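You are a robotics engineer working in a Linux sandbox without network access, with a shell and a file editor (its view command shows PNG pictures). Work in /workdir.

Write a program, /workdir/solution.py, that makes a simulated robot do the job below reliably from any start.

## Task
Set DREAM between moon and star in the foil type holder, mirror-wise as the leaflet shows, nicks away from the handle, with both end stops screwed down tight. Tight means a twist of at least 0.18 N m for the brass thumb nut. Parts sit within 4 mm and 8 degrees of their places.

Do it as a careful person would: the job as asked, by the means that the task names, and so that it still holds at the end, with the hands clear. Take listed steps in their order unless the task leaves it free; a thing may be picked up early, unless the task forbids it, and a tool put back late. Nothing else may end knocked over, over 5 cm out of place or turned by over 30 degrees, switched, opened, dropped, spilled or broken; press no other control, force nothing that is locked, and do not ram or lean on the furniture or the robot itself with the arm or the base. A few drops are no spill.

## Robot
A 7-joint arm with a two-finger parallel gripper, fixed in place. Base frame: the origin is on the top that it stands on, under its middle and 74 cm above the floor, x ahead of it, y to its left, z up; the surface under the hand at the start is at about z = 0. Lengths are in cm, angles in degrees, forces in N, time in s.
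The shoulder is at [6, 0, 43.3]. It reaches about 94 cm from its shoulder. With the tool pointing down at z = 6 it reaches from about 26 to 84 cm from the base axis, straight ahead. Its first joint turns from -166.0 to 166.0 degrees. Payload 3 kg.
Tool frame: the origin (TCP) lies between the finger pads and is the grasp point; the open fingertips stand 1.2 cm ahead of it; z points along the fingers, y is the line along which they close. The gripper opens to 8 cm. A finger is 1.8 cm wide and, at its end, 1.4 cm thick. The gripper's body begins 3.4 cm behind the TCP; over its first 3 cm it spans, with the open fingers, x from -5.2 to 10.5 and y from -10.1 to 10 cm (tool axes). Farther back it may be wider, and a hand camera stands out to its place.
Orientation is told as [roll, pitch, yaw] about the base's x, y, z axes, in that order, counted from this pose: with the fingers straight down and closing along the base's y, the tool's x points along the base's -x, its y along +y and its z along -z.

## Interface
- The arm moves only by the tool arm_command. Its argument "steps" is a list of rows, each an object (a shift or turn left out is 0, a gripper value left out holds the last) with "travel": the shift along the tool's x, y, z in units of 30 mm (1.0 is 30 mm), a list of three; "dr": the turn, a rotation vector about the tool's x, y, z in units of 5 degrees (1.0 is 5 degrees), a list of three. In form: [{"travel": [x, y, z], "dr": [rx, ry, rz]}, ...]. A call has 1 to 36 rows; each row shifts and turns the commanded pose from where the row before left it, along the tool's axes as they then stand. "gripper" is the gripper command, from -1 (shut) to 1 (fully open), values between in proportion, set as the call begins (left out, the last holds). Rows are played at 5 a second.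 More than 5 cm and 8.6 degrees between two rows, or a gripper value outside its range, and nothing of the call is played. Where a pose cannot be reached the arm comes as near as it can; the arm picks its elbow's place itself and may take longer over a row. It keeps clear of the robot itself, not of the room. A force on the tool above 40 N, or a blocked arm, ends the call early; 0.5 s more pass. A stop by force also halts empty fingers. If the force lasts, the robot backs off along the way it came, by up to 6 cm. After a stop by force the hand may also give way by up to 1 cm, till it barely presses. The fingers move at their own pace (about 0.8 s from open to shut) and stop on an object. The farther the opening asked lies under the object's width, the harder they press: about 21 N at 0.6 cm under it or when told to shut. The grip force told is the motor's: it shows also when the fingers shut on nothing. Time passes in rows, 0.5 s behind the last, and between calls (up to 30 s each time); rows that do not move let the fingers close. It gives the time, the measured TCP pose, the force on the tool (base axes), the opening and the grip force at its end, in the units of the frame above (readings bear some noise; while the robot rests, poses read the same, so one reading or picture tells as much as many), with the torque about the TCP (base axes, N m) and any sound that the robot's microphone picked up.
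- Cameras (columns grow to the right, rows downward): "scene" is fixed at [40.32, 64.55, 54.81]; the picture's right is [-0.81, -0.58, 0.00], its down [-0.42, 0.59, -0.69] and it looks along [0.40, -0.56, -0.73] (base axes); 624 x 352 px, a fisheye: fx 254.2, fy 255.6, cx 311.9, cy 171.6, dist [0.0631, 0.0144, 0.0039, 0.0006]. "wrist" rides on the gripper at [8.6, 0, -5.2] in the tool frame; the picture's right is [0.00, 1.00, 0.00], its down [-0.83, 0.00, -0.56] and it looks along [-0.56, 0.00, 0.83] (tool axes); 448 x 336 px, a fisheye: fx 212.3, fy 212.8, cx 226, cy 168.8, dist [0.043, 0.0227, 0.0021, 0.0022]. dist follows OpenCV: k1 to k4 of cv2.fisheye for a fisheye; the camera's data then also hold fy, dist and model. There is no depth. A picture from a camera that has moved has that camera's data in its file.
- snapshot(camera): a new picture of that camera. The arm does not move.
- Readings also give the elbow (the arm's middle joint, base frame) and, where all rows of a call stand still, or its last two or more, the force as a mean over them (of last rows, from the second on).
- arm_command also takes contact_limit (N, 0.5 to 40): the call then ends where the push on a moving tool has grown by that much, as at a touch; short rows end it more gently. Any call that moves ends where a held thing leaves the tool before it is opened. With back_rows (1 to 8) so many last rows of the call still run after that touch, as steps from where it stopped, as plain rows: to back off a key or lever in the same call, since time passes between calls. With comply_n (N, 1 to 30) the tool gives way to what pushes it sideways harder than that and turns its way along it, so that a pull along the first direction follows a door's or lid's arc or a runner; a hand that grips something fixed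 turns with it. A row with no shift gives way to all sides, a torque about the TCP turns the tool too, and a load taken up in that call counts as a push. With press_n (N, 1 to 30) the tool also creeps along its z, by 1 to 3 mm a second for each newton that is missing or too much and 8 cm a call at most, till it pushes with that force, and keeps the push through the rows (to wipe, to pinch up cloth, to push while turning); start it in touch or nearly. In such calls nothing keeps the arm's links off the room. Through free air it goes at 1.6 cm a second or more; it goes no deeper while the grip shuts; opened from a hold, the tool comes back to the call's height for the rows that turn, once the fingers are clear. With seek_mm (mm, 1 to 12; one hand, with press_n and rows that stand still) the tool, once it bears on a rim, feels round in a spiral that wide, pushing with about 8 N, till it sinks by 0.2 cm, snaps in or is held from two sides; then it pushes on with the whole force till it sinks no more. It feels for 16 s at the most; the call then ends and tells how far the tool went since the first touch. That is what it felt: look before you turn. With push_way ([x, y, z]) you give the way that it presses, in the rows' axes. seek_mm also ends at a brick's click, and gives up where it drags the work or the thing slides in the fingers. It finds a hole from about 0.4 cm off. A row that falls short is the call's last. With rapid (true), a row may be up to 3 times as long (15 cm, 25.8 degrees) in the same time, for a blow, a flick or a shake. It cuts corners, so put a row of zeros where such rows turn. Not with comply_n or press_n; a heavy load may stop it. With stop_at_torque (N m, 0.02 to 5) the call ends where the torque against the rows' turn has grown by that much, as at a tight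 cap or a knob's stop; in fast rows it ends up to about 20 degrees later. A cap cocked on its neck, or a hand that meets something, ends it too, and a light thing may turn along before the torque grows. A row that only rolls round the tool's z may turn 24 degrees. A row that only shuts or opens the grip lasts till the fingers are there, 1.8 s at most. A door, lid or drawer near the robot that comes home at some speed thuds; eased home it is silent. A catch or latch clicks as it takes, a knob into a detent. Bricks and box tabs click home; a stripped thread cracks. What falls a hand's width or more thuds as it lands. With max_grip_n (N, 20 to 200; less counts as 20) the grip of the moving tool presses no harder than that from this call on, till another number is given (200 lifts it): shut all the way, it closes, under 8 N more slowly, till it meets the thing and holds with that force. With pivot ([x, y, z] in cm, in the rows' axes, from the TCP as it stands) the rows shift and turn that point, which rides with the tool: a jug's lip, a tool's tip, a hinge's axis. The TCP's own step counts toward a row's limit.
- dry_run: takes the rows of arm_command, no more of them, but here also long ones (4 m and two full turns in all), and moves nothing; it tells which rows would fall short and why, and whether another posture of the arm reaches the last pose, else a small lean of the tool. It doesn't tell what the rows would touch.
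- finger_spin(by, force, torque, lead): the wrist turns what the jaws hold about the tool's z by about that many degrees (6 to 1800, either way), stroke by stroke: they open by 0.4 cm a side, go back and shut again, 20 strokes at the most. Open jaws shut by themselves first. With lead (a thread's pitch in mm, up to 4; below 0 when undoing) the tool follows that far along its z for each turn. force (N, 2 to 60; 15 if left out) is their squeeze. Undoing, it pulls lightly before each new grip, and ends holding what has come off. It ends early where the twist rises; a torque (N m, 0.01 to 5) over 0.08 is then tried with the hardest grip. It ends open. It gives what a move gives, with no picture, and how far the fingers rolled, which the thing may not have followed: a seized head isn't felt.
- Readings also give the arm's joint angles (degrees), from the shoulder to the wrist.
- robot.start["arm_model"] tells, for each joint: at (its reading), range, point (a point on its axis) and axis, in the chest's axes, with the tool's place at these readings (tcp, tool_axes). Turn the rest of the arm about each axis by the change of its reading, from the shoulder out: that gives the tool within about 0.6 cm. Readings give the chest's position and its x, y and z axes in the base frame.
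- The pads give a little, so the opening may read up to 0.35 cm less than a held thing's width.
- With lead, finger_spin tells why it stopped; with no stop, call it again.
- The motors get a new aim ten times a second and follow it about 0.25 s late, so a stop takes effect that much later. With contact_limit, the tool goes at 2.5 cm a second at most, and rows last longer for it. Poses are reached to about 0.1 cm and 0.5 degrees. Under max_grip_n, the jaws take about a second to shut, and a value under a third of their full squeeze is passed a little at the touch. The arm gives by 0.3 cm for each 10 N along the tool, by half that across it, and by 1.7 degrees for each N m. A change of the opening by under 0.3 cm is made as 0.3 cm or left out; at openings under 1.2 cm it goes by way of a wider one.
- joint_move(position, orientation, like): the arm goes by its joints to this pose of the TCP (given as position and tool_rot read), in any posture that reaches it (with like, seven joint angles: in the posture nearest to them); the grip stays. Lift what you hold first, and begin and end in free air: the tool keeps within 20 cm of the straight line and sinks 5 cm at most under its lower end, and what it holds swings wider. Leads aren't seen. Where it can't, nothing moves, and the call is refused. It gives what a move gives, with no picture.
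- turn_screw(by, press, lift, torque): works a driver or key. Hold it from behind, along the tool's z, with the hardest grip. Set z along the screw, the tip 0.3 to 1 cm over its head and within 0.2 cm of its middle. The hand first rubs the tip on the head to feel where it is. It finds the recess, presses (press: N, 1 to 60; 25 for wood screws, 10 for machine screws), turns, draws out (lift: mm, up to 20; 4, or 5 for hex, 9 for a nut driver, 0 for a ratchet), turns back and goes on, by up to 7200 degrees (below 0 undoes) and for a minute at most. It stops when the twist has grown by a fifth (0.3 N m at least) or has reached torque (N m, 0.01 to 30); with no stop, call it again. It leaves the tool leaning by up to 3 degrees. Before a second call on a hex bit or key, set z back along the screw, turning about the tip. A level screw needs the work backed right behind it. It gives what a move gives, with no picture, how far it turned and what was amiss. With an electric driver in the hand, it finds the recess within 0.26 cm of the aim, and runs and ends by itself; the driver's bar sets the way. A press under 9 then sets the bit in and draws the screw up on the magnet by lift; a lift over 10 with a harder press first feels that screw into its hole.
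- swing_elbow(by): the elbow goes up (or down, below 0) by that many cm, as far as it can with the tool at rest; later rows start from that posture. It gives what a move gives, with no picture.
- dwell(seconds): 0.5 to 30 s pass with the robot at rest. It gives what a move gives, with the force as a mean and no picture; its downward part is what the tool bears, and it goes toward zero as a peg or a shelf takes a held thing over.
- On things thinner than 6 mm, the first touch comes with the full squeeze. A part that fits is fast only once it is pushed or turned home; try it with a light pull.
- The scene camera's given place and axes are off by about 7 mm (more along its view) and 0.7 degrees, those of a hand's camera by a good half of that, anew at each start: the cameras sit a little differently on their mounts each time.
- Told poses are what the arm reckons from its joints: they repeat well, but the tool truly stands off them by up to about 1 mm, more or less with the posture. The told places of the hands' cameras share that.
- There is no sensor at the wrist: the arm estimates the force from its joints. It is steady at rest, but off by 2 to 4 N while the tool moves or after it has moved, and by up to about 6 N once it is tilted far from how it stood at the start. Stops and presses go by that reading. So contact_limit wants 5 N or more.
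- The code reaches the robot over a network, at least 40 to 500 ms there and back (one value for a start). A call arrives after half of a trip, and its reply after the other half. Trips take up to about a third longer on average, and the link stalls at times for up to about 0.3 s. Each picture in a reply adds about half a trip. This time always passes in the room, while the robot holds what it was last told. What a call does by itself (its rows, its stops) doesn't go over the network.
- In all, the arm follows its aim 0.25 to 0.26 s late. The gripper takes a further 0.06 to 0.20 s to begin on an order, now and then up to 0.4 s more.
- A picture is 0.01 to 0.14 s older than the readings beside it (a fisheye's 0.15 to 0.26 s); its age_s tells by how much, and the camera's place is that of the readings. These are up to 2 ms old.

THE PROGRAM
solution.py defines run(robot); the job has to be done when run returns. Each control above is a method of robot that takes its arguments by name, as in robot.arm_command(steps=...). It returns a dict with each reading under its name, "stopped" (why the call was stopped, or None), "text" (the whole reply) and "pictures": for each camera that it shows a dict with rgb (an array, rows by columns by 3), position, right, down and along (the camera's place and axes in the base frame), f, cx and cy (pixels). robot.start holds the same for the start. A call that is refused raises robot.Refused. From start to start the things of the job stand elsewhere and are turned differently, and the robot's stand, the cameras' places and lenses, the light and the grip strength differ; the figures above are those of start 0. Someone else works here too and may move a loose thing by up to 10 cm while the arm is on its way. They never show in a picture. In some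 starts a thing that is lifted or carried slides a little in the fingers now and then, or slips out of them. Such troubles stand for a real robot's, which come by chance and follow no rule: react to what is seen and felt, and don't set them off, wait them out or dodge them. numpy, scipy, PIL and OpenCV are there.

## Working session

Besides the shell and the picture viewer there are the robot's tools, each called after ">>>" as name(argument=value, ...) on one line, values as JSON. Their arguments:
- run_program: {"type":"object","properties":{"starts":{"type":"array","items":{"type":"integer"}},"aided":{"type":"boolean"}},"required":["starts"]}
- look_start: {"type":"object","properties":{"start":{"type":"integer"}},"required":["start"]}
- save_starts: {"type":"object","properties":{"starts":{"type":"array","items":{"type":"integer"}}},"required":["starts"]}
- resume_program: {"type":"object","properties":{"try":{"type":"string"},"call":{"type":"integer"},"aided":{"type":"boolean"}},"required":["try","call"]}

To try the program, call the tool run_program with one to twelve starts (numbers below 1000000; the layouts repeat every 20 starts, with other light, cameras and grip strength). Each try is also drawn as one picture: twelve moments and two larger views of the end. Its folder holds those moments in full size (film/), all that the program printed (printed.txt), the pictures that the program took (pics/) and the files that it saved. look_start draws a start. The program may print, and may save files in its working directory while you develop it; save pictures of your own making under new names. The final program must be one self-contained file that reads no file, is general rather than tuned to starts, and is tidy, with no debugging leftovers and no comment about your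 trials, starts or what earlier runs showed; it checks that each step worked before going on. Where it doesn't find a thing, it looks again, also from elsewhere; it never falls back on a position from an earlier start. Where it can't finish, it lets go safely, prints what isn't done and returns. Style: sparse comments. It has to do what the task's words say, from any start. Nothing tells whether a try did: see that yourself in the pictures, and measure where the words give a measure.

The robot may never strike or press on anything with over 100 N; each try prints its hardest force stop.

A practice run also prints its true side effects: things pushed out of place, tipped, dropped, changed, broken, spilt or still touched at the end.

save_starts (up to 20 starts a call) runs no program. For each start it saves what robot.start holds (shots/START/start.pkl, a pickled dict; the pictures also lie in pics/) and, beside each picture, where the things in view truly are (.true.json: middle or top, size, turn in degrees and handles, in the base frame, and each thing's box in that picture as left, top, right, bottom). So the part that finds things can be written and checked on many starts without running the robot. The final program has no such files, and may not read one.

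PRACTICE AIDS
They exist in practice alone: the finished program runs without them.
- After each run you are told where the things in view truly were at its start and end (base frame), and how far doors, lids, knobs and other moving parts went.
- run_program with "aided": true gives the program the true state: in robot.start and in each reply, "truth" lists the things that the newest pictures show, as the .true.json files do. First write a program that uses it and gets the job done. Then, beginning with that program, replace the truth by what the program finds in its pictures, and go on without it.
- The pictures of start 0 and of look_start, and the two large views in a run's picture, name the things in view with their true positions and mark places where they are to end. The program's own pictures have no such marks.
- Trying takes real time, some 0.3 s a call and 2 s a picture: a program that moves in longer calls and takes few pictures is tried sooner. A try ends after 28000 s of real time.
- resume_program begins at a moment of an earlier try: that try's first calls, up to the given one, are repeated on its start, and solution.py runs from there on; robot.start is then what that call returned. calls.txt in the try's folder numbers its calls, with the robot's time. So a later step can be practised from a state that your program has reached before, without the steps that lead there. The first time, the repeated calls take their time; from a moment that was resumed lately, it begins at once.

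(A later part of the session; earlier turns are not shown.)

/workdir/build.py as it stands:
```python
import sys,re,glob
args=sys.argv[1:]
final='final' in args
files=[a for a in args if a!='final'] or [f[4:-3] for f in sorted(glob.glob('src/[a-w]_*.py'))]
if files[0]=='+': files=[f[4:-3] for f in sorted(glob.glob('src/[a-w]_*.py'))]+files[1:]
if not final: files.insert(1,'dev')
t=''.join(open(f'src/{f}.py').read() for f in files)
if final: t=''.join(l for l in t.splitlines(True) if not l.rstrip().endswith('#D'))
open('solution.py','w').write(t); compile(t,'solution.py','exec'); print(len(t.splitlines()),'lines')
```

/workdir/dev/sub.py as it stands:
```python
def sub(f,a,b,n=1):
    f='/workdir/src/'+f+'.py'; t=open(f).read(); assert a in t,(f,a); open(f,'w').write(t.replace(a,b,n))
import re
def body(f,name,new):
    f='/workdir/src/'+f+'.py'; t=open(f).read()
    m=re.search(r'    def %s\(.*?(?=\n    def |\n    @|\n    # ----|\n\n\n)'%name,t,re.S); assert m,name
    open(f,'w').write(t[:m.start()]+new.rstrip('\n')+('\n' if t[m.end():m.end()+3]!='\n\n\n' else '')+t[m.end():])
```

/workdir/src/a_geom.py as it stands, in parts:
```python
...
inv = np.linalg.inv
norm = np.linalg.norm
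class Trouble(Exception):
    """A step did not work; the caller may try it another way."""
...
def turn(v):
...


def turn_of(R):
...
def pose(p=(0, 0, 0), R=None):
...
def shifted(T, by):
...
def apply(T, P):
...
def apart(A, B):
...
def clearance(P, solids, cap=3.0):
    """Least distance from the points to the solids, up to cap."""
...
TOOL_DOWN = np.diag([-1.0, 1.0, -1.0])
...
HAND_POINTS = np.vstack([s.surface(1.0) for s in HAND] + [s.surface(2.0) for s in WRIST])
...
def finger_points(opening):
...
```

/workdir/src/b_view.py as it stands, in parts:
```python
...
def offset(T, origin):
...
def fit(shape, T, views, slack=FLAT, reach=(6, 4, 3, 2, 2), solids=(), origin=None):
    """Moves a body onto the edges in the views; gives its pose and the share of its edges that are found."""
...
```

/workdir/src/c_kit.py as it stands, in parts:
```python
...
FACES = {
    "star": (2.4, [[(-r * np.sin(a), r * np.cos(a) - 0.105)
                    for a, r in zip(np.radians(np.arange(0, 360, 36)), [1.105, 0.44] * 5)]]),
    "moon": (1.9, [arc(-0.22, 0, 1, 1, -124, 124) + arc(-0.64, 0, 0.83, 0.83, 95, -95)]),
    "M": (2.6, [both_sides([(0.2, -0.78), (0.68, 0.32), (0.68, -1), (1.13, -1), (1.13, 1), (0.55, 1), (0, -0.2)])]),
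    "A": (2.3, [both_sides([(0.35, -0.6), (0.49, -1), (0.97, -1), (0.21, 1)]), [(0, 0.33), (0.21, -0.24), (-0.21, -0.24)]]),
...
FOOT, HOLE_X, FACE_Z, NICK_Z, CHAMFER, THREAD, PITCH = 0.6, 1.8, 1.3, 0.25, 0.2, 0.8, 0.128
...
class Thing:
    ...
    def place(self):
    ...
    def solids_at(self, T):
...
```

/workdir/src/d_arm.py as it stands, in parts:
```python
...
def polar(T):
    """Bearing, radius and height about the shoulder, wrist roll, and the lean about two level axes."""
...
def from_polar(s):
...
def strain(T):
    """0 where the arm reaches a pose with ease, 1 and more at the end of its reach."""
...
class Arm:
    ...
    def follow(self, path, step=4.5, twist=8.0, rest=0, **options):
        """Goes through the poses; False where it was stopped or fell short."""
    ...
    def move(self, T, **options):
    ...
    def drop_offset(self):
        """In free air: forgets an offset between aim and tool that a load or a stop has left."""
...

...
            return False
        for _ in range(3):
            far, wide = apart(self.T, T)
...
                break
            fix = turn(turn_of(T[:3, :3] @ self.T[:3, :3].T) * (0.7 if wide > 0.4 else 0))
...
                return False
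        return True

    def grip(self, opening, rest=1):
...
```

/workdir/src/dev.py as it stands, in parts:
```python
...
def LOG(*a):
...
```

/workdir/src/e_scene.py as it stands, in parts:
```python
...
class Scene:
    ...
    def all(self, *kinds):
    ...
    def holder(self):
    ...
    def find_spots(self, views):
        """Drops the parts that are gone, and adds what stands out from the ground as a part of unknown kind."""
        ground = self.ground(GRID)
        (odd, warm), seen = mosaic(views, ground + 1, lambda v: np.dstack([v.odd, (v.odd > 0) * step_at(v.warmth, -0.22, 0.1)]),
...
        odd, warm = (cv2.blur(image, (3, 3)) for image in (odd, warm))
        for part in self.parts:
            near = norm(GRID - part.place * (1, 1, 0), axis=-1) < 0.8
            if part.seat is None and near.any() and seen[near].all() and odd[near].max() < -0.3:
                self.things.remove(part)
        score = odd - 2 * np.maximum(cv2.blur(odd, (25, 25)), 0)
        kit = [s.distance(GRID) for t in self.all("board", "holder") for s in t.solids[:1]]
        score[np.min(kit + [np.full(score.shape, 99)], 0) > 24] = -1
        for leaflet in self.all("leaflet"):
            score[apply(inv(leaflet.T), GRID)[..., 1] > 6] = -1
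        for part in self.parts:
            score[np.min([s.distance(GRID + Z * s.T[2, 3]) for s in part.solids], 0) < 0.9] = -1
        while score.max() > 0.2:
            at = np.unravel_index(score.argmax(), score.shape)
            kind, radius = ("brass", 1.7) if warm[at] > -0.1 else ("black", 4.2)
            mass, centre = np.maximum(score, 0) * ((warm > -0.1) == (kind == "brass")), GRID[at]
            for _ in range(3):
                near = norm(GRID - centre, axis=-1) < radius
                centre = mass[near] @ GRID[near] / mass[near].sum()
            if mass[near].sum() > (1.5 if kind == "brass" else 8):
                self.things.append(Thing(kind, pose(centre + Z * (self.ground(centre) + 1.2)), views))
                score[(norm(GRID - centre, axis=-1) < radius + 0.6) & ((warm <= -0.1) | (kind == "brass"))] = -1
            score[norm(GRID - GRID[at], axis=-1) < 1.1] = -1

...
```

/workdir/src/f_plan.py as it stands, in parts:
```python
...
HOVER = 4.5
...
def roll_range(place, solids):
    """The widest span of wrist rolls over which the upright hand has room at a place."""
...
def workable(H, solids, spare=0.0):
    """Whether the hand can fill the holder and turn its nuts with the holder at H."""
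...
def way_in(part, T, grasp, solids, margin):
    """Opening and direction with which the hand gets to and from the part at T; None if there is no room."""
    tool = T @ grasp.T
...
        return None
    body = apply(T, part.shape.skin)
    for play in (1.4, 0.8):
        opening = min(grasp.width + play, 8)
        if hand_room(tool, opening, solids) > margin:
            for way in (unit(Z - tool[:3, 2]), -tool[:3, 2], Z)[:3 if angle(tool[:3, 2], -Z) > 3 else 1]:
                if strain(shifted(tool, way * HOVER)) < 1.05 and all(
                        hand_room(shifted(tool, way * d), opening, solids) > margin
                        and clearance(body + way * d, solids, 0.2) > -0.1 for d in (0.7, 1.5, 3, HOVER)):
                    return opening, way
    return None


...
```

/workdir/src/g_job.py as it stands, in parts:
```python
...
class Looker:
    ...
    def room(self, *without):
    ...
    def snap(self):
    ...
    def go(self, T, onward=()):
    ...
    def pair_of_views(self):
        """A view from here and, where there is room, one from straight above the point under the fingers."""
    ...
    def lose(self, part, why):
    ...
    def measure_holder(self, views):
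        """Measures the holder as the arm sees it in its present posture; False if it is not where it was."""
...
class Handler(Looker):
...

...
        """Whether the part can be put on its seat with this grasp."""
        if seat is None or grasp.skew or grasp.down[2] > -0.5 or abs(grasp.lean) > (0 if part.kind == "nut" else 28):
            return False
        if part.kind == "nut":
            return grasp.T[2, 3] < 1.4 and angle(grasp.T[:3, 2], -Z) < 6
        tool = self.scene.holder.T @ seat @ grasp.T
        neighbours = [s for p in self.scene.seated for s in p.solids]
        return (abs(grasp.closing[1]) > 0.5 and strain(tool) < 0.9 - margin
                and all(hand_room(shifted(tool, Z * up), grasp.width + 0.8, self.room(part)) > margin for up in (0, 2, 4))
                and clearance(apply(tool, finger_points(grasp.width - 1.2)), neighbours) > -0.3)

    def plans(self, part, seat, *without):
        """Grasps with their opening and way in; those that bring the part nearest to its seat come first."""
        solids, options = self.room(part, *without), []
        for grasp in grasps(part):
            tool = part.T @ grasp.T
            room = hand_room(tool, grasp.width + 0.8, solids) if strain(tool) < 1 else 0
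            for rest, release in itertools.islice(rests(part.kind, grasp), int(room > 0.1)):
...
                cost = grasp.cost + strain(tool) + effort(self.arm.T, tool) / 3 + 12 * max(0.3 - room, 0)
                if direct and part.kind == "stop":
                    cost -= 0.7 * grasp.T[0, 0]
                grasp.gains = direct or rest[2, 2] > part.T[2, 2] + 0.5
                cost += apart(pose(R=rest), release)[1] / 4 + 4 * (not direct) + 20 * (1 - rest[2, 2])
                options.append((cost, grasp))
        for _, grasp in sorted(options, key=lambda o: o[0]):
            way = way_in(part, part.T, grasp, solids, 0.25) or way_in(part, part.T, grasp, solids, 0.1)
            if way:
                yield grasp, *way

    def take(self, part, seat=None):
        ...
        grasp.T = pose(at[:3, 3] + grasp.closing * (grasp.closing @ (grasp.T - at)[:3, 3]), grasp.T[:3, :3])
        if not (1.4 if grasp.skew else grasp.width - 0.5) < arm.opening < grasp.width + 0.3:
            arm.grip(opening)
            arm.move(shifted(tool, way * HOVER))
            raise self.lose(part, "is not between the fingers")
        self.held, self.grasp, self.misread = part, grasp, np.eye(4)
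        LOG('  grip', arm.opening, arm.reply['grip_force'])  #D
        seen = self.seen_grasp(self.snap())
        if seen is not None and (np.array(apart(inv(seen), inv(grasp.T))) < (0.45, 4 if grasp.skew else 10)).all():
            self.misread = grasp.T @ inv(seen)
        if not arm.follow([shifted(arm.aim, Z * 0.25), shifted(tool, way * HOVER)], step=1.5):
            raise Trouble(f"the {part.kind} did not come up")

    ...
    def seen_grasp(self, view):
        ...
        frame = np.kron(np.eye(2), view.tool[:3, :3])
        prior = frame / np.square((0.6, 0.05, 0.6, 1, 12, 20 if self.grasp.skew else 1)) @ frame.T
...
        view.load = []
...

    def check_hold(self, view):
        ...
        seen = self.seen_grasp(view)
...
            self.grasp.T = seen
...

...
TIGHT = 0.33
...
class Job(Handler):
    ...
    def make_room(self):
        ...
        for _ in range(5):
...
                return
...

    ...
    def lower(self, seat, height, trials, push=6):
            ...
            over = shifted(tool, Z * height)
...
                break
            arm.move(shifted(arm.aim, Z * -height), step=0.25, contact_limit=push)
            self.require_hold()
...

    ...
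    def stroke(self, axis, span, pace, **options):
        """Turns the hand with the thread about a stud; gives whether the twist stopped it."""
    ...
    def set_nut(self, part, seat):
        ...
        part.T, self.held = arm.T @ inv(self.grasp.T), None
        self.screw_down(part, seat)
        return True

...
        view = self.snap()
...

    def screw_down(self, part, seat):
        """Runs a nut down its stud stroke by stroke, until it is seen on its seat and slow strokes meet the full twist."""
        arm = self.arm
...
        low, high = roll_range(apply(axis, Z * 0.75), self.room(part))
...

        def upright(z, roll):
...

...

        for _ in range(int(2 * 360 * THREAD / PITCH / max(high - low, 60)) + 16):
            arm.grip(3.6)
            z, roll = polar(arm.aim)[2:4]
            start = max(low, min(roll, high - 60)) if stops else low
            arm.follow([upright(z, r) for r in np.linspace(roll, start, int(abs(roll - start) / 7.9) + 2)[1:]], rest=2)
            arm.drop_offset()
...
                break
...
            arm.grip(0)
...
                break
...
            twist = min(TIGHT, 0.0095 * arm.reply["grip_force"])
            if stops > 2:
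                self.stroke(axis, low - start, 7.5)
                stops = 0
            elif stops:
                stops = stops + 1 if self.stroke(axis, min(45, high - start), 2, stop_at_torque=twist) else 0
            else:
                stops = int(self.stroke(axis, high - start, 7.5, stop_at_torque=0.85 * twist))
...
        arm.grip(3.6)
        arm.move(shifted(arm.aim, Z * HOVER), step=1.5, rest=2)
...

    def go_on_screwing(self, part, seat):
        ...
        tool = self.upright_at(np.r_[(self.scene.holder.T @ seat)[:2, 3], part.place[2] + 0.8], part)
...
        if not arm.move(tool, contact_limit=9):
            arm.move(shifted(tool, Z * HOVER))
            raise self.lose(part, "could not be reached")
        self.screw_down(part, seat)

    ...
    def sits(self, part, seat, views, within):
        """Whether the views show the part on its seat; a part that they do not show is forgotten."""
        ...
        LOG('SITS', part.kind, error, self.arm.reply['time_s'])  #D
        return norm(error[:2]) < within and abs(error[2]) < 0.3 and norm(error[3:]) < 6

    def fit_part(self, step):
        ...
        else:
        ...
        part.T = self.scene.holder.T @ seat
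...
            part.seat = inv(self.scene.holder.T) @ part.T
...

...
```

```bash
cd /workdir/dev && python3 - <<'E'
from sub import *
sub('e_scene','[s for part in self.seated for s in part.solids])','[s for part in self.seated if part.kind != "stop" for s in part.solids])')
sub('f_plan','''    if strain(tool) > 1 or clearance(apply(tool, HAND_POINTS), part.solids_at(T), 0.4) < 0.3:
''','''    hand = apply(tool, np.vstack([HAND_POINTS, finger_points(grasp.width + 0.8)]))
    if strain(tool) > 1 or clearance(hand, part.solids_at(T), 0.4) < 0.2:
''')
body('d_arm','settle','''    def settle(self, T):
        """Goes to a pose in free air and corrects the aim until it is met; False where something is in the way."""
        if not self.move(T, rest=1, contact_limit=9):
            return False
        for _ in range(3):
            far, wide = apart(self.T, T)
            if far < 0.035 and wide < 0.5:
                break
            fix = turn(turn_of(T[:3, :3] @ self.T[:3, :3].T) * (0.7 if wide > 0.4 else 0))
            if not self.move(pose(self.aim[:3, 3] + (T - self.T)[:3, 3] * 0.8, fix @ self.aim[:3, :3]), rest=1, contact_limit=9):
                return False
        return True
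''')
sub('g_job','''            arm.move(over, rest=1)
            arm.settle(over)
''','''            if not arm.settle(over):
                break
''')
sub('g_job','def fits_seat(self, part, grasp, seat):','def fits_seat(self, part, grasp, seat, margin=-0.1):')
sub('g_job','self.room(part)) > 0.17 for up','self.room(part)) > margin for up')
sub('g_job','direct = self.fits_seat(part, grasp, seat)','direct = self.fits_seat(part, grasp, seat, 0.17)')
sub('g_job','abs(grasp.closing[1]) > 0.5 and strain(tool) < 0.8','abs(grasp.closing[1]) > 0.5 and strain(tool) < 0.9 - margin')
sub('g_job','(np.array(apart(seen, grasp.T)) < (0.45, 4)).all()','(np.array(apart(inv(seen), inv(grasp.T))) < (0.45, 4 if grasp.skew else 10)).all()')
sub('g_job','before, view = view.tool @ inv(self.grasp.T), copy.copy(view)','before, view = view.tool @ inv(self.grasp.T) @ self.misread, copy.copy(view)')
sub('g_job','''        if seen is not None and (np.array(apart(inv(seen), inv(self.grasp.T))) > (0.1, 1.5)).any():''',
'''        noise = (0.15, 4) if self.held.kind in FACES else (0.1, 1.5)
        if seen is not None and (np.array(apart(inv(seen), inv(self.grasp.T))) > noise).any():''')
body('g_job','nut_height','''    def nut_height(self, part, axis, expected):
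        """How far above its seat the nut is seen on the stud."""
        view = self.snap()
        T, found = max((fit(part.shape, shifted(axis, Z * z), [view], (0.06, 0.06, 0.3, 0.5, 0.5, 1), (4, 3, 2))
                        for z in expected + np.arange(-0.4, 0.5, 0.2)), key=lambda result: result[1])
        LOG('  nut', found, offset(T, axis), axis[:3, 3])  #D
        return T[2, 3] - axis[2, 3] if found > 0.3 else expected
''')
body('g_job','screw_down','''    def screw_down(self, part, seat):
        """Runs a nut down its stud stroke by stroke, until it is seen on its seat and slow strokes meet the full twist."""
        arm = self.arm
        axis = pose(np.r_[part.place[:2], (self.scene.holder.T @ seat)[2, 3]])
        low, high = roll_range(apply(axis, Z * 0.75), self.room(part))
        height, stops, felt = part.place[2] - axis[2, 3], 0, True

        def upright(z, roll):
            return from_polar(np.r_[polar(axis @ pose(R=TOOL_DOWN))[:2], z, roll, 0, 0])

        def follow_stud():
            across = arm.T[:3, 1] * (1, 1, 0)
            axis[:3, 3] += 0.7 * across * (across @ (arm.T - axis)[:3, 3])

        for _ in range(int(2 * 360 * THREAD / PITCH / max(high - low, 60)) + 16):
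            arm.grip(3.6)
            z, roll = polar(arm.aim)[2:4]
            start = max(low, min(roll, high - 60)) if stops else low
            arm.follow([upright(z, r) for r in np.linspace(roll, start, int(abs(roll - start) / 7.9) + 2)[1:]], rest=2)
            arm.drop_offset()
            height = max(self.nut_height(part, axis, height), 0)
            if stops > 2 and height < 0.35:
                break
            arm.move(upright(axis[2, 3] + height + 0.8, start))
            arm.grip(0)
            if not (felt := 2.2 < arm.opening < 2.9):
                break
            follow_stud()
            twist = min(TIGHT, 0.0095 * arm.reply["grip_force"])
            if stops > 2:
                self.stroke(axis, low - start, 7.5)
                stops = 0
            elif stops:
                stops = stops + 1 if self.stroke(axis, min(45, high - start), 2, stop_at_torque=twist) else 0
            else:
                stops = int(self.stroke(axis, high - start, 7.5, stop_at_torque=0.85 * twist))
            LOG('  stroke', stops, polar(arm.T)[3] - start, twist, arm.reply['torque'][2])  #D
            follow_stud()
            height -= (polar(arm.T)[3] - start) / 360 * PITCH
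        arm.grip(3.6)
        arm.move(shifted(arm.aim, Z * HOVER), step=1.5, rest=2)
        part.T = shifted(axis, Z * max(height, 0))
        if not felt:
            raise self.lose(part, "is not on its stud")
        if stops < 3 or height >= 0.35:
            raise Trouble("the nut does not come tight")
''')
sub('g_job','''        if not (self.go(shifted(tool, Z * HOVER), [tool]) and self.measure_holder(self.pair_of_views())):
            raise self.lose(part, "is out of the hand's reach")
        arm.grip(3.5)
        arm.move(tool, contact_limit=9)
''','''        if not self.go(shifted(tool, Z * HOVER), [tool]):
            raise Trouble("the nut is out of the hand's reach")
        arm.grip(3.8)
        if not arm.move(tool, contact_limit=9):
            arm.move(shifted(tool, Z * HOVER))
            raise self.lose(part, "could not be reached")
''')
sub('g_job','''        if self.sits(part, seat, views, 0.38):''','''        LOG(*(['SITS nut'] if kind == 'nut' else ['  -']))  #D
        if kind == "nut" or self.sits(part, seat, views, 0.38):''')
sub('g_job',''' and (part.kind == "nut" or norm(error[3:]) < 6)''',''' and norm(error[3:]) < 6''')
sub('g_job','''            if workable(holder.T, self.room(holder, *self.scene.parts)):''','''            if workable(holder.T, self.room(holder, *self.scene.parts), -0.4 if self.fitted else 0):''')
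E
cd .. && python3 build.py
```

```text
2101 lines
```

>>> run_program(starts=[103,104,115,116,117,118,119])

```text
start 103: the program ran to its end; ended at 1363 s after 846 calls; force stops 0; side effects: none; picture: runs/020_start103/film.png
truly, at the start (base frame, cm): foil type holder middle [28.0, 30.0, 1.7], turned 0.0 degrees; star ornament middle [44.6, 24.2, 1.2], turned 143.0 degrees; brass letter m middle [-7.6, 30.1, 2.4], turned 177.0 degrees; brass letter a middle [51.4, 23.7, 2.4], turned -6.0 degrees; brass letter e middle [-0.7, 29.4, 2.4], turned 0.0 degrees; brass letter r middle [-11.8, 23.8, 2.4], turned -12.0 degrees; brass letter d middle [61.8, 30.5, 2.4], turned -84.0 degrees; moon ornament middle [-4.8, 23.1, 2.4], turned 81.0 degrees; black end stop middle [-8.1, 38.0, 2.5], turned -6.0 degrees; black end stop middle [50.1, 40.0, 2.5], turned 127.0 degrees; brass thumb nut middle [-12.2, 48.0, 1.0], turned -141.0 degrees; brass thumb nut middle [49.3, 28.4, 2.2], turned 82.0 degrees
truly, at the end (base frame, cm): foil type holder middle [28.2, 30.5, 1.7], turned 1.0 degrees; star ornament middle [21.7, 26.5, 3.6], turned 1.0 degrees; brass letter m middle [24.2, 26.5, 3.6], turned 1.0 degrees; brass letter a middle [26.6, 26.6, 3.6], turned 1.0 degrees; brass letter e middle [28.9, 26.6, 3.6], turned 1.0 degrees; brass letter r middle [30.8, 26.7, 3.6], turned 1.0 degrees; brass letter d middle [33.0, 26.7, 3.6], turned 1.0 degrees; moon ornament middle [35.1, 26.7, 3.6], turned 1.0 degrees; black end stop middle [17.3, 26.4, 2.3], turned -179.0 degrees; black end stop middle [39.4, 26.9, 2.3], turned 1.0 degrees; brass thumb nut middle [41.1, 26.8, 2.7], turned 70.0 degrees; brass thumb nut middle [15.5, 26.3,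 2.7], turned -62.0 degrees; brass letter l middle [54.8, 30.4, 2.4], turned -177.0 degrees; brass letter k middle [2.2, 22.4, 2.4], turned -6.0 degrees; brass letter p middle [58.4, 23.8, 2.4], turned -3.0 degrees; foil type leaflet middle [32.1, 58.2, 13.3], turned 3.0 degrees

start 104: the program ran to its end; ended at 1223 s after 743 calls; force stops 0; side effects: none; picture: runs/020_start104/film.png
truly, at the start (base frame, cm): foil type holder middle [18.0, 30.0, 1.7], turned 0.0 degrees; star ornament middle [38.2, 19.6, 1.2], turned 178.0 degrees; brass letter a middle [43.7, 27.5, 2.4], turned 115.0 degrees; brass letter e middle [-7.8, 33.0, 2.4], turned 59.0 degrees; brass letter d middle [54.4, 34.1, 2.4], turned -105.0 degrees; black end stop middle [44.2, 40.0, 2.5], turned 0.0 degrees; brass thumb nut middle [45.2, 47.3, 1.0], turned 9.0 degrees; brass letter p middle [49.0, 25.5, 2.4], turned -3.0 degrees; brass letter l middle [45.5, 32.2, 2.4], turned -177.0 degrees; second type board middle [49.0, 33.0, 0.6], turned 0.0 degrees
truly, at the end (base frame, cm): foil type holder middle [18.3, 30.8, 1.7], turned -1.0 degrees; star ornament middle [11.6, 27.0, 3.6], turned -1.0 degrees; brass letter m middle [14.1, 27.0, 3.6], turned -1.0 degrees; brass letter a middle [16.7, 27.0, 3.6], turned -1.0 degrees; brass letter e middle [18.7, 26.9, 3.6], turned -1.0 degrees; brass letter r middle [20.9, 26.9, 3.6], turned -1.0 degrees; brass letter d middle [23.1, 26.9, 3.6], turned -1.0 degrees; moon ornament middle [25.1, 26.9, 3.6], turned -1.0 degrees; black end stop middle [7.2, 27.1, 2.3], turned 179.0 degrees; black end stop middle [29.2, 26.8, 2.3], turned -1.0 degrees; brass thumb nut middle [5.5, 27.1, 2.7], turned 112.0 degrees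; brass thumb nut middle [31.0, 26.7, 2.7], turned -103.0 degrees; brass letter k middle [-4.8, 24.7, 2.4], turned 5.0 degrees; foil type leaflet middle [13.8, 58.9, 13.3], turned 2.0 degrees; brass letter l middle [45.5, 32.2, 2.4], turned -177.0 degrees; first type board middle [-12.4, 31.5, 0.6], turned 5.0 degrees

start 115: the program ran to its end; ended at 1556 s after 764 calls; force stops 3, the hardest at 40 N; side effects: none; picture: runs/020_start115/film.png
truly, at the start (base frame, cm): foil type holder middle [28.0, 30.0, 1.7], turned 0.0 degrees; star ornament middle [65.5, 17.5, 1.2], turned 84.0 degrees; brass letter m middle [-5.4, 31.1, 2.4], turned -173.0 degrees; brass letter a middle [52.0, 25.5, 2.4], turned -6.0 degrees; brass letter e middle [2.4, 32.0, 2.4], turned 106.0 degrees; brass letter r middle [-8.4, 24.2, 2.4], turned -2.0 degrees; brass letter d middle [62.5, 32.2, 2.4], turned -84.0 degrees; moon ornament middle [-1.5, 24.7, 2.4], turned 91.0 degrees; black end stop middle [-7.3, 38.8, 2.5], turned 4.0 degrees; black end stop middle [51.2, 39.2, 2.5], turned 152.0 degrees; brass thumb nut middle [-15.7, 36.5, 1.0], turned 46.0 degrees; brass thumb nut middle [71.8, 47.1, 1.0], turned -178.0 degrees; brass letter p middle [59.0, 25.5, 2.4], turned -3.0 degrees; brass letter l middle [55.5, 32.2, 2.4], turned -177.0 degrees; second type board middle [59.0, 33.0, 0.6], turned 0.0 degrees
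truly, at the end (base frame, cm): foil type holder middle [28.1, 30.3, 1.7], turned 1.0 degrees; star ornament middle [21.5, 26.3, 3.6], turned 1.0 degrees; brass letter m middle [24.0, 26.4, 3.6], turned 0.0 degrees; brass letter a middle [26.6, 26.5, 3.6], turned 1.0 degrees; brass letter e middle [28.6, 26.4, 3.6], turned 0.0 degrees; brass letter r middle [30.7, 26.5, 3.6], turned 2.0 degrees; brass letter d middle [32.9, 26.5, 3.6], turned 1.0 degrees; moon ornament middle [34.9, 26.6, 3.6], turned 1.0 degrees; black end stop middle [17.1, 26.3, 2.3], turned -179.0 degrees; black end stop middle [39.1, 26.6, 2.3], turned 0.0 degrees; brass thumb nut middle [15.4, 26.3, 2.7], turned 72.0 degrees; brass thumb nut middle [40.9, 26.6, 2.7], turned -65.0 degrees; brass letter k middle [5.5, 25.2, 2.4], turned 4.0 degrees; brass letter l middle [55.5, 32.2, 2.4], turned -177.0 degrees; brass letter p middle [59.0, 25.5, 2.4], turned -3.0 degrees; foil type leaflet middle [32.0, 59.0, 13.3], turned 3.0 degrees

start 116: the program ran to its end; ended at 1438 s after 902 calls; force stops 0; side effects: none; picture: runs/020_start116/film.png
truly, at the start (base frame, cm): foil type holder middle [33.0, 30.0, 1.7], turned 0.0 degrees; star ornament middle [60.2, 18.7, 1.2], turned -152.0 degrees; brass letter m middle [-5.6, 32.2, 2.4], turned -174.0 degrees; brass letter a middle [55.7, 25.5, 2.4], turned -3.0 degrees; brass letter e middle [1.4, 32.5, 2.4], turned 9.0 degrees; brass letter r middle [-8.8, 25.4, 2.4], turned -3.0 degrees; brass letter d middle [62.6, 31.1, 2.4], turned -163.0 degrees; moon ornament middle [-1.8, 25.7, 2.4], turned 90.0 degrees; black end stop middle [-8.6, 40.6, 2.5], turned -50.0 degrees; black end stop middle [57.3, 40.1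, 2.5], turned 3.0 degrees; brass thumb nut middle [5.1, 44.3, 2.2], turned -73.0 degrees; brass thumb nut middle [72.0, 45.2, 2.2], turned 149.0 degrees; brass letter l middle [58.9, 32.4, 2.4], turned -174.0 degrees; brass letter p middle [62.7, 25.8, 2.4], turned 0.0 degrees; second type board middle [62.4, 33.3, 0.6], turned 3.0 degrees; foil type leaflet middle [34.2, 58.4, 13.3], turned 2.0 degrees
truly, at the end (base frame, cm): foil type holder middle [33.3, 30.6, 1.7], turned -1.0 degrees; star ornament middle [26.7, 26.8, 3.6], turned -1.0 degrees; brass letter m middle [29.2, 26.8, 3.6], turned -1.0 degrees; brass letter a middle [31.6, 26.7, 3.6], turned -1.0 degrees; brass letter e middle [33.7, 26.7, 3.6], turned -1.0 degrees; brass letter r middle [35.7, 26.7, 3.6], turned -1.0 degrees; brass letter d middle [38.0, 26.7, 3.6], turned -1.0 degrees; moon ornament middle [40.1, 26.6, 3.6], turned 0.0 degrees; black end stop middle [22.2, 26.7, 2.3], turned 180.0 degrees; black end stop middle [44.3, 26.7, 2.3], turned 0.0 degrees; brass thumb nut middle [20.5, 26.8, 2.7], turned -104.0 degrees; brass thumb nut middle [46.0, 26.6, 2.7], turned -138.0 degrees; brass letter l middle [58.9, 32.4, 2.4], turned -174.0 degrees; brass letter p middle [62.7, 25.8, 2.4], turned 0.0 degrees; foil type leaflet middle [34.2, 58.4, 13.3], turned 2.0 degrees; second type board middle [62.4, 33.3, 0.6], turned 3.0 degrees

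start 117: the program ran to its end; ended at 1194 s after 701 calls; force stops 0; side effects: none; picture: runs/020_start117/film.png
truly, at the start (base frame, cm): foil type holder middle [43.0, 30.0, 1.7], turned 0.0 degrees; star ornament middle [86.7, 19.0, 1.2], turned -38.0 degrees; brass letter m middle [6.7, 30.8, 2.4], turned 176.0 degrees; brass letter a middle [67.1, 25.1, 2.4], turned -8.0 degrees; brass letter e middle [13.6, 30.0, 2.4], turned -1.0 degrees; brass letter r middle [2.4, 24.6, 2.4], turned -13.0 degrees; brass letter d middle [74.2, 29.7, 2.4], turned -179.0 degrees; moon ornament middle [9.4, 23.8, 2.4], turned 80.0 degrees; black end stop middle [6.3, 38.7, 2.5], turned -7.0 degrees; black end stop middle [69.9, 39.5, 2.5], turned -2.0 degrees; brass thumb nut middle [10.7, 47.5, 1.0], turned 98.0 degrees; brass thumb nut middle [61.7, 28.5, 1.2], turned -115.0 degrees
truly, at the end (base frame, cm): foil type holder middle [42.9, 29.9, 1.7], turned 0.0 degrees; star ornament middle [36.4, 25.9, 3.6], turned 1.0 degrees; brass letter m middle [38.9, 26.0, 3.6], turned 2.0 degrees; brass letter a middle [41.4, 26.0, 3.6], turned 2.0 degrees; brass letter e middle [43.6, 26.0, 3.6], turned 0.0 degrees; brass letter r middle [45.7, 26.1, 3.6], turned 0.0 degrees; brass letter d middle [47.9, 26.1, 3.6], turned 0.0 degrees; moon ornament middle [49.9, 26.1, 3.6], turned 0.0 degrees; black end stop middle [31.9, 26.0, 2.3], turned -180.0 degrees; black end stop middle [54.0, 26.1, 2.3], turned 0.0 degrees; brass thumb nut middle [30.2, 25.9, 2.7], turned 3.0 degrees; brass thumb nut middle [55.7, 26.1, 2.7], turned 117.0 degrees; brass letter k middle [16.3, 23.0, 2.4], turned -7.0 degrees; first type board middle [10.2, 31.2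, 0.6], turned -7.0 degrees; foil type leaflet middle [42.7, 57.5, 13.3], turned 4.0 degrees; brass letter l middle [70.9, 31.7, 2.4], turned -179.0 degrees

start 118: the program ran to its end; ended at 1300 s after 814 calls; force stops 0; side effects: none; picture: runs/020_start118/film.png
truly, at the start (base frame, cm): foil type holder middle [43.0, 30.0, 1.7], turned 0.0 degrees; star ornament middle [61.6, 20.7, 1.3], turned 89.0 degrees; brass letter m middle [11.3, 30.3, 2.4], turned -177.0 degrees; brass letter a middle [68.8, 23.4, 2.4], turned 4.0 degrees; brass letter e middle [19.1, 31.1, 2.4], turned -101.0 degrees; brass letter r middle [7.9, 23.6, 2.4], turned -6.0 degrees; brass letter d middle [78.0, 30.0, 2.4], turned -91.0 degrees; moon ornament middle [14.9, 23.6, 2.4], turned 87.0 degrees; black end stop middle [7.4, 39.3, 2.5], turned -150.0 degrees; black end stop middle [68.5, 38.1, 2.5], turned 10.0 degrees; brass thumb nut middle [14.5, 48.5, 1.0], turned 132.0 degrees; brass thumb nut middle [83.2, 30.1, 2.2], turned 141.0 degrees
truly, at the end (base frame, cm): foil type holder middle [43.0, 29.9, 1.7], turned 0.0 degrees; star ornament middle [36.4, 26.1, 3.6], turned 0.0 degrees; brass letter m middle [38.9, 26.0, 3.6], turned 0.0 degrees; brass letter a middle [41.4, 26.1, 3.6], turned 2.0 degrees; brass letter e middle [43.5, 26.0, 3.6], turned 0.0 degrees; brass letter r middle [45.4, 26.1, 3.6], turned 0.0 degrees; brass letter d middle [47.6, 26.1, 3.6], turned 0.0 degrees; moon ornament middle [49.9, 26.0, 3.6], turned -1.0 degrees; black end stop middle [32.0, 26.0, 2.3], turned 180.0 degrees; black end stop middle [54.1, 26.1, 2.3], turned -1.0 degrees; brass thumb nut middle [30.3, 26.1, 2.7], turned 62.0 degrees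; brass thumb nut middle [55.8, 26.0, 2.7], turned -114.0 degrees; first type board middle [14.8, 31.1, 0.6], turned 0.0 degrees; foil type leaflet middle [42.0, 60.2, 13.3], turned 0.0 degrees; brass letter l middle [71.1, 30.6, 2.4], turned -167.0 degrees; second type board middle [74.4, 32.0, 0.6], turned 10.0 degrees

start 119: the program ran to its end; ended at 1204 s after 764 calls; force stops 0; side effects: none; picture: runs/020_start119/film.png
truly, at the start (base frame, cm): foil type holder middle [28.0, 30.0, 1.7], turned 0.0 degrees; star ornament middle [57.3, 16.5, 1.2], turned -6.0 degrees; brass letter m middle [-4.5, 32.8, 2.4], turned -175.0 degrees; brass letter a middle [49.5, 26.8, 2.4], turned -72.0 degrees; brass letter e middle [2.5, 33.1, 2.4], turned 8.0 degrees; brass letter r middle [-7.7, 26.0, 2.4], turned -4.0 degrees; brass letter d middle [61.1, 31.6, 2.4], turned -87.0 degrees; moon ornament middle [-0.7, 26.2, 2.4], turned 89.0 degrees; black end stop middle [-6.1, 40.5, 2.5], turned 2.0 degrees; black end stop middle [53.3, 39.8, 2.5], turned -3.0 degrees; brass thumb nut middle [-14.2, 37.5, 1.3], turned -86.0 degrees; brass thumb nut middle [67.8, 36.7, 2.2], turned -110.0 degrees; brass letter p middle [57.3, 25.1, 2.4], turned -6.0 degrees; brass letter l middle [54.2, 31.9, 2.4], turned -180.0 degrees; second type board middle [57.7, 32.6, 0.6], turned -3.0 degrees; foil type leaflet middle [41.0, 59.4, 13.3], turned -1.0 degrees
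truly, at the end (base frame, cm): foil type holder middle [28.2, 30.3, 1.7], turned 0.0 degrees; star ornament middle [21.7, 26.3, 3.6], turned 0.0 degrees; brass letter m middle [24.2, 26.3, 3.6], turned 0.0 degrees; brass letter a middle [26.7, 26.4, 3.6], turned 0.0 degrees; brass letter e middle [28.9, 26.4, 3.6], turned 1.0 degrees; brass letter r middle [30.9, 26.4, 3.6], turned 0.0 degrees; brass letter d middle [33.0, 26.5, 3.6], turned 0.0 degrees; moon ornament middle [35.1, 26.5, 3.6], turned 0.0 degrees; black end stop middle [17.2, 26.3, 2.3], turned -180.0 degrees; black end stop middle [39.3, 26.4, 2.3], turned 1.0 degrees; brass thumb nut middle [15.5, 26.3, 2.7], turned 44.0 degrees; brass thumb nut middle [41.0, 26.5, 2.7], turned -113.0 degrees; brass letter k middle [6.2, 26.5, 2.4], turned 2.0 degrees; brass letter l middle [54.2, 31.9, 2.4], turned -180.0 degrees; brass letter p middle [57.3, 25.1, 2.4], turned -6.0 degrees; second type board middle [57.7, 32.6, 0.6], turned -3.0 degrees
```

```bash
cd /workdir && ls && wc -l src/*.py && ls runs 2>/dev/null | tail -20
```

```text
build.py
dev
pics
runs
shots
solution.py
src
start0
tab.py
tab.txt
v
   165 src/a_geom.py
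   289 src/b_view.py
   119 src/c_kit.py
   251 src/d_arm.py
    35 src/dev.py
   379 src/e_scene.py
   120 src/f_plan.py
   743 src/g_job.py
    51 src/x_collect.py
    18 src/x_drag.py
    27 src/x_nut.py
  2197 total
018_start103
018_start105
018_start106
018_start107
018_start110
018_start114
019_start103
019_start108
019_start109
019_start110
019_start111
019_start112
019_start113
020_start103
020_start104
020_start115
020_start116
020_start117
020_start118
020_start119
```

```bash
cd /workdir && cat dev/sm; echo ----; cat dev/lg; echo ----; cat build.py
```

```text
#!/usr/bin/env python3
# compact story of runs
import sys,glob,re,itertools
for d in sorted(sum((glob.glob('/workdir/runs/'+a+'*') for a in sys.argv[1:]),[])):
    o=[]; 
    for l in open(d+'/log.txt'):
        n=l.split('|')[0]; w=l.split()
        if len(w)<2: continue
        if w[1]=='SITS': o.append((w[2],n))
        elif w[1]=='TROUBLE': o.append(('!'+' '.join(w[2:]).replace('the ','')[:62],n))
        elif w[1]=='BLOCKED': o.append(('B%.1f'%float(w[4].strip('[]').split(',')[2]),n))
        elif w[1] in('dry','drag','POSTURE'): o.append((w[1],n))
        elif w[1]=='set': o.append(('down',n))
        elif 'passed its limit' in l: o.append(('FORCE'+re.search(r'limit at (\d+)',l)[1],n))
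    s=' '.join((lambda g:f"{k}@{g[0][1]}"+(f"x{len(g)}" if len(g)>1 else ''))(list(g)) for k,g in itertools.groupby(o,lambda e:e[0]))
    s=re.sub(r'star@(\d+) M@\1 A@\1 E@\1 moon@\1 D@\1 R@\1',r'LINE@\1',s)
    print(d.split('/')[-1],s[:900])
----
#!/bin/bash
# lg RUN FROM TO [pattern-to-exclude]   (N=max lines, W=width)
grep -v "${4:-  mv \|  id \|  thing\|?\|  dry }" /workdir/runs/$1*/log.txt | awk -F'|' -v a=${2:-0} -v b=${3:-9999} '$1>=a && $1<=b' | sed 's/ up \[-\?0.0,-\?0.0,1.0\]//g; s/; the commanded pose is now the measured one//' | cut -c1-${W:-150} | head -${N:-40}
----
import sys,re,glob
args=sys.argv[1:]
final='final' in args
files=[a for a in args if a!='final'] or [f[4:-3] for f in sorted(glob.glob('src/[a-w]_*.py'))]
if files[0]=='+': files=[f[4:-3] for f in sorted(glob.glob('src/[a-w]_*.py'))]+files[1:]
if not final: files.insert(1,'dev')
t=''.join(open(f'src/{f}.py').read() for f in files)
if final: t=''.join(l for l in t.splitlines(True) if not l.rstrip().endswith('#D'))
open('solution.py','w').write(t); compile(t,'solution.py','exec'); print(len(t.splitlines()),'lines')
```

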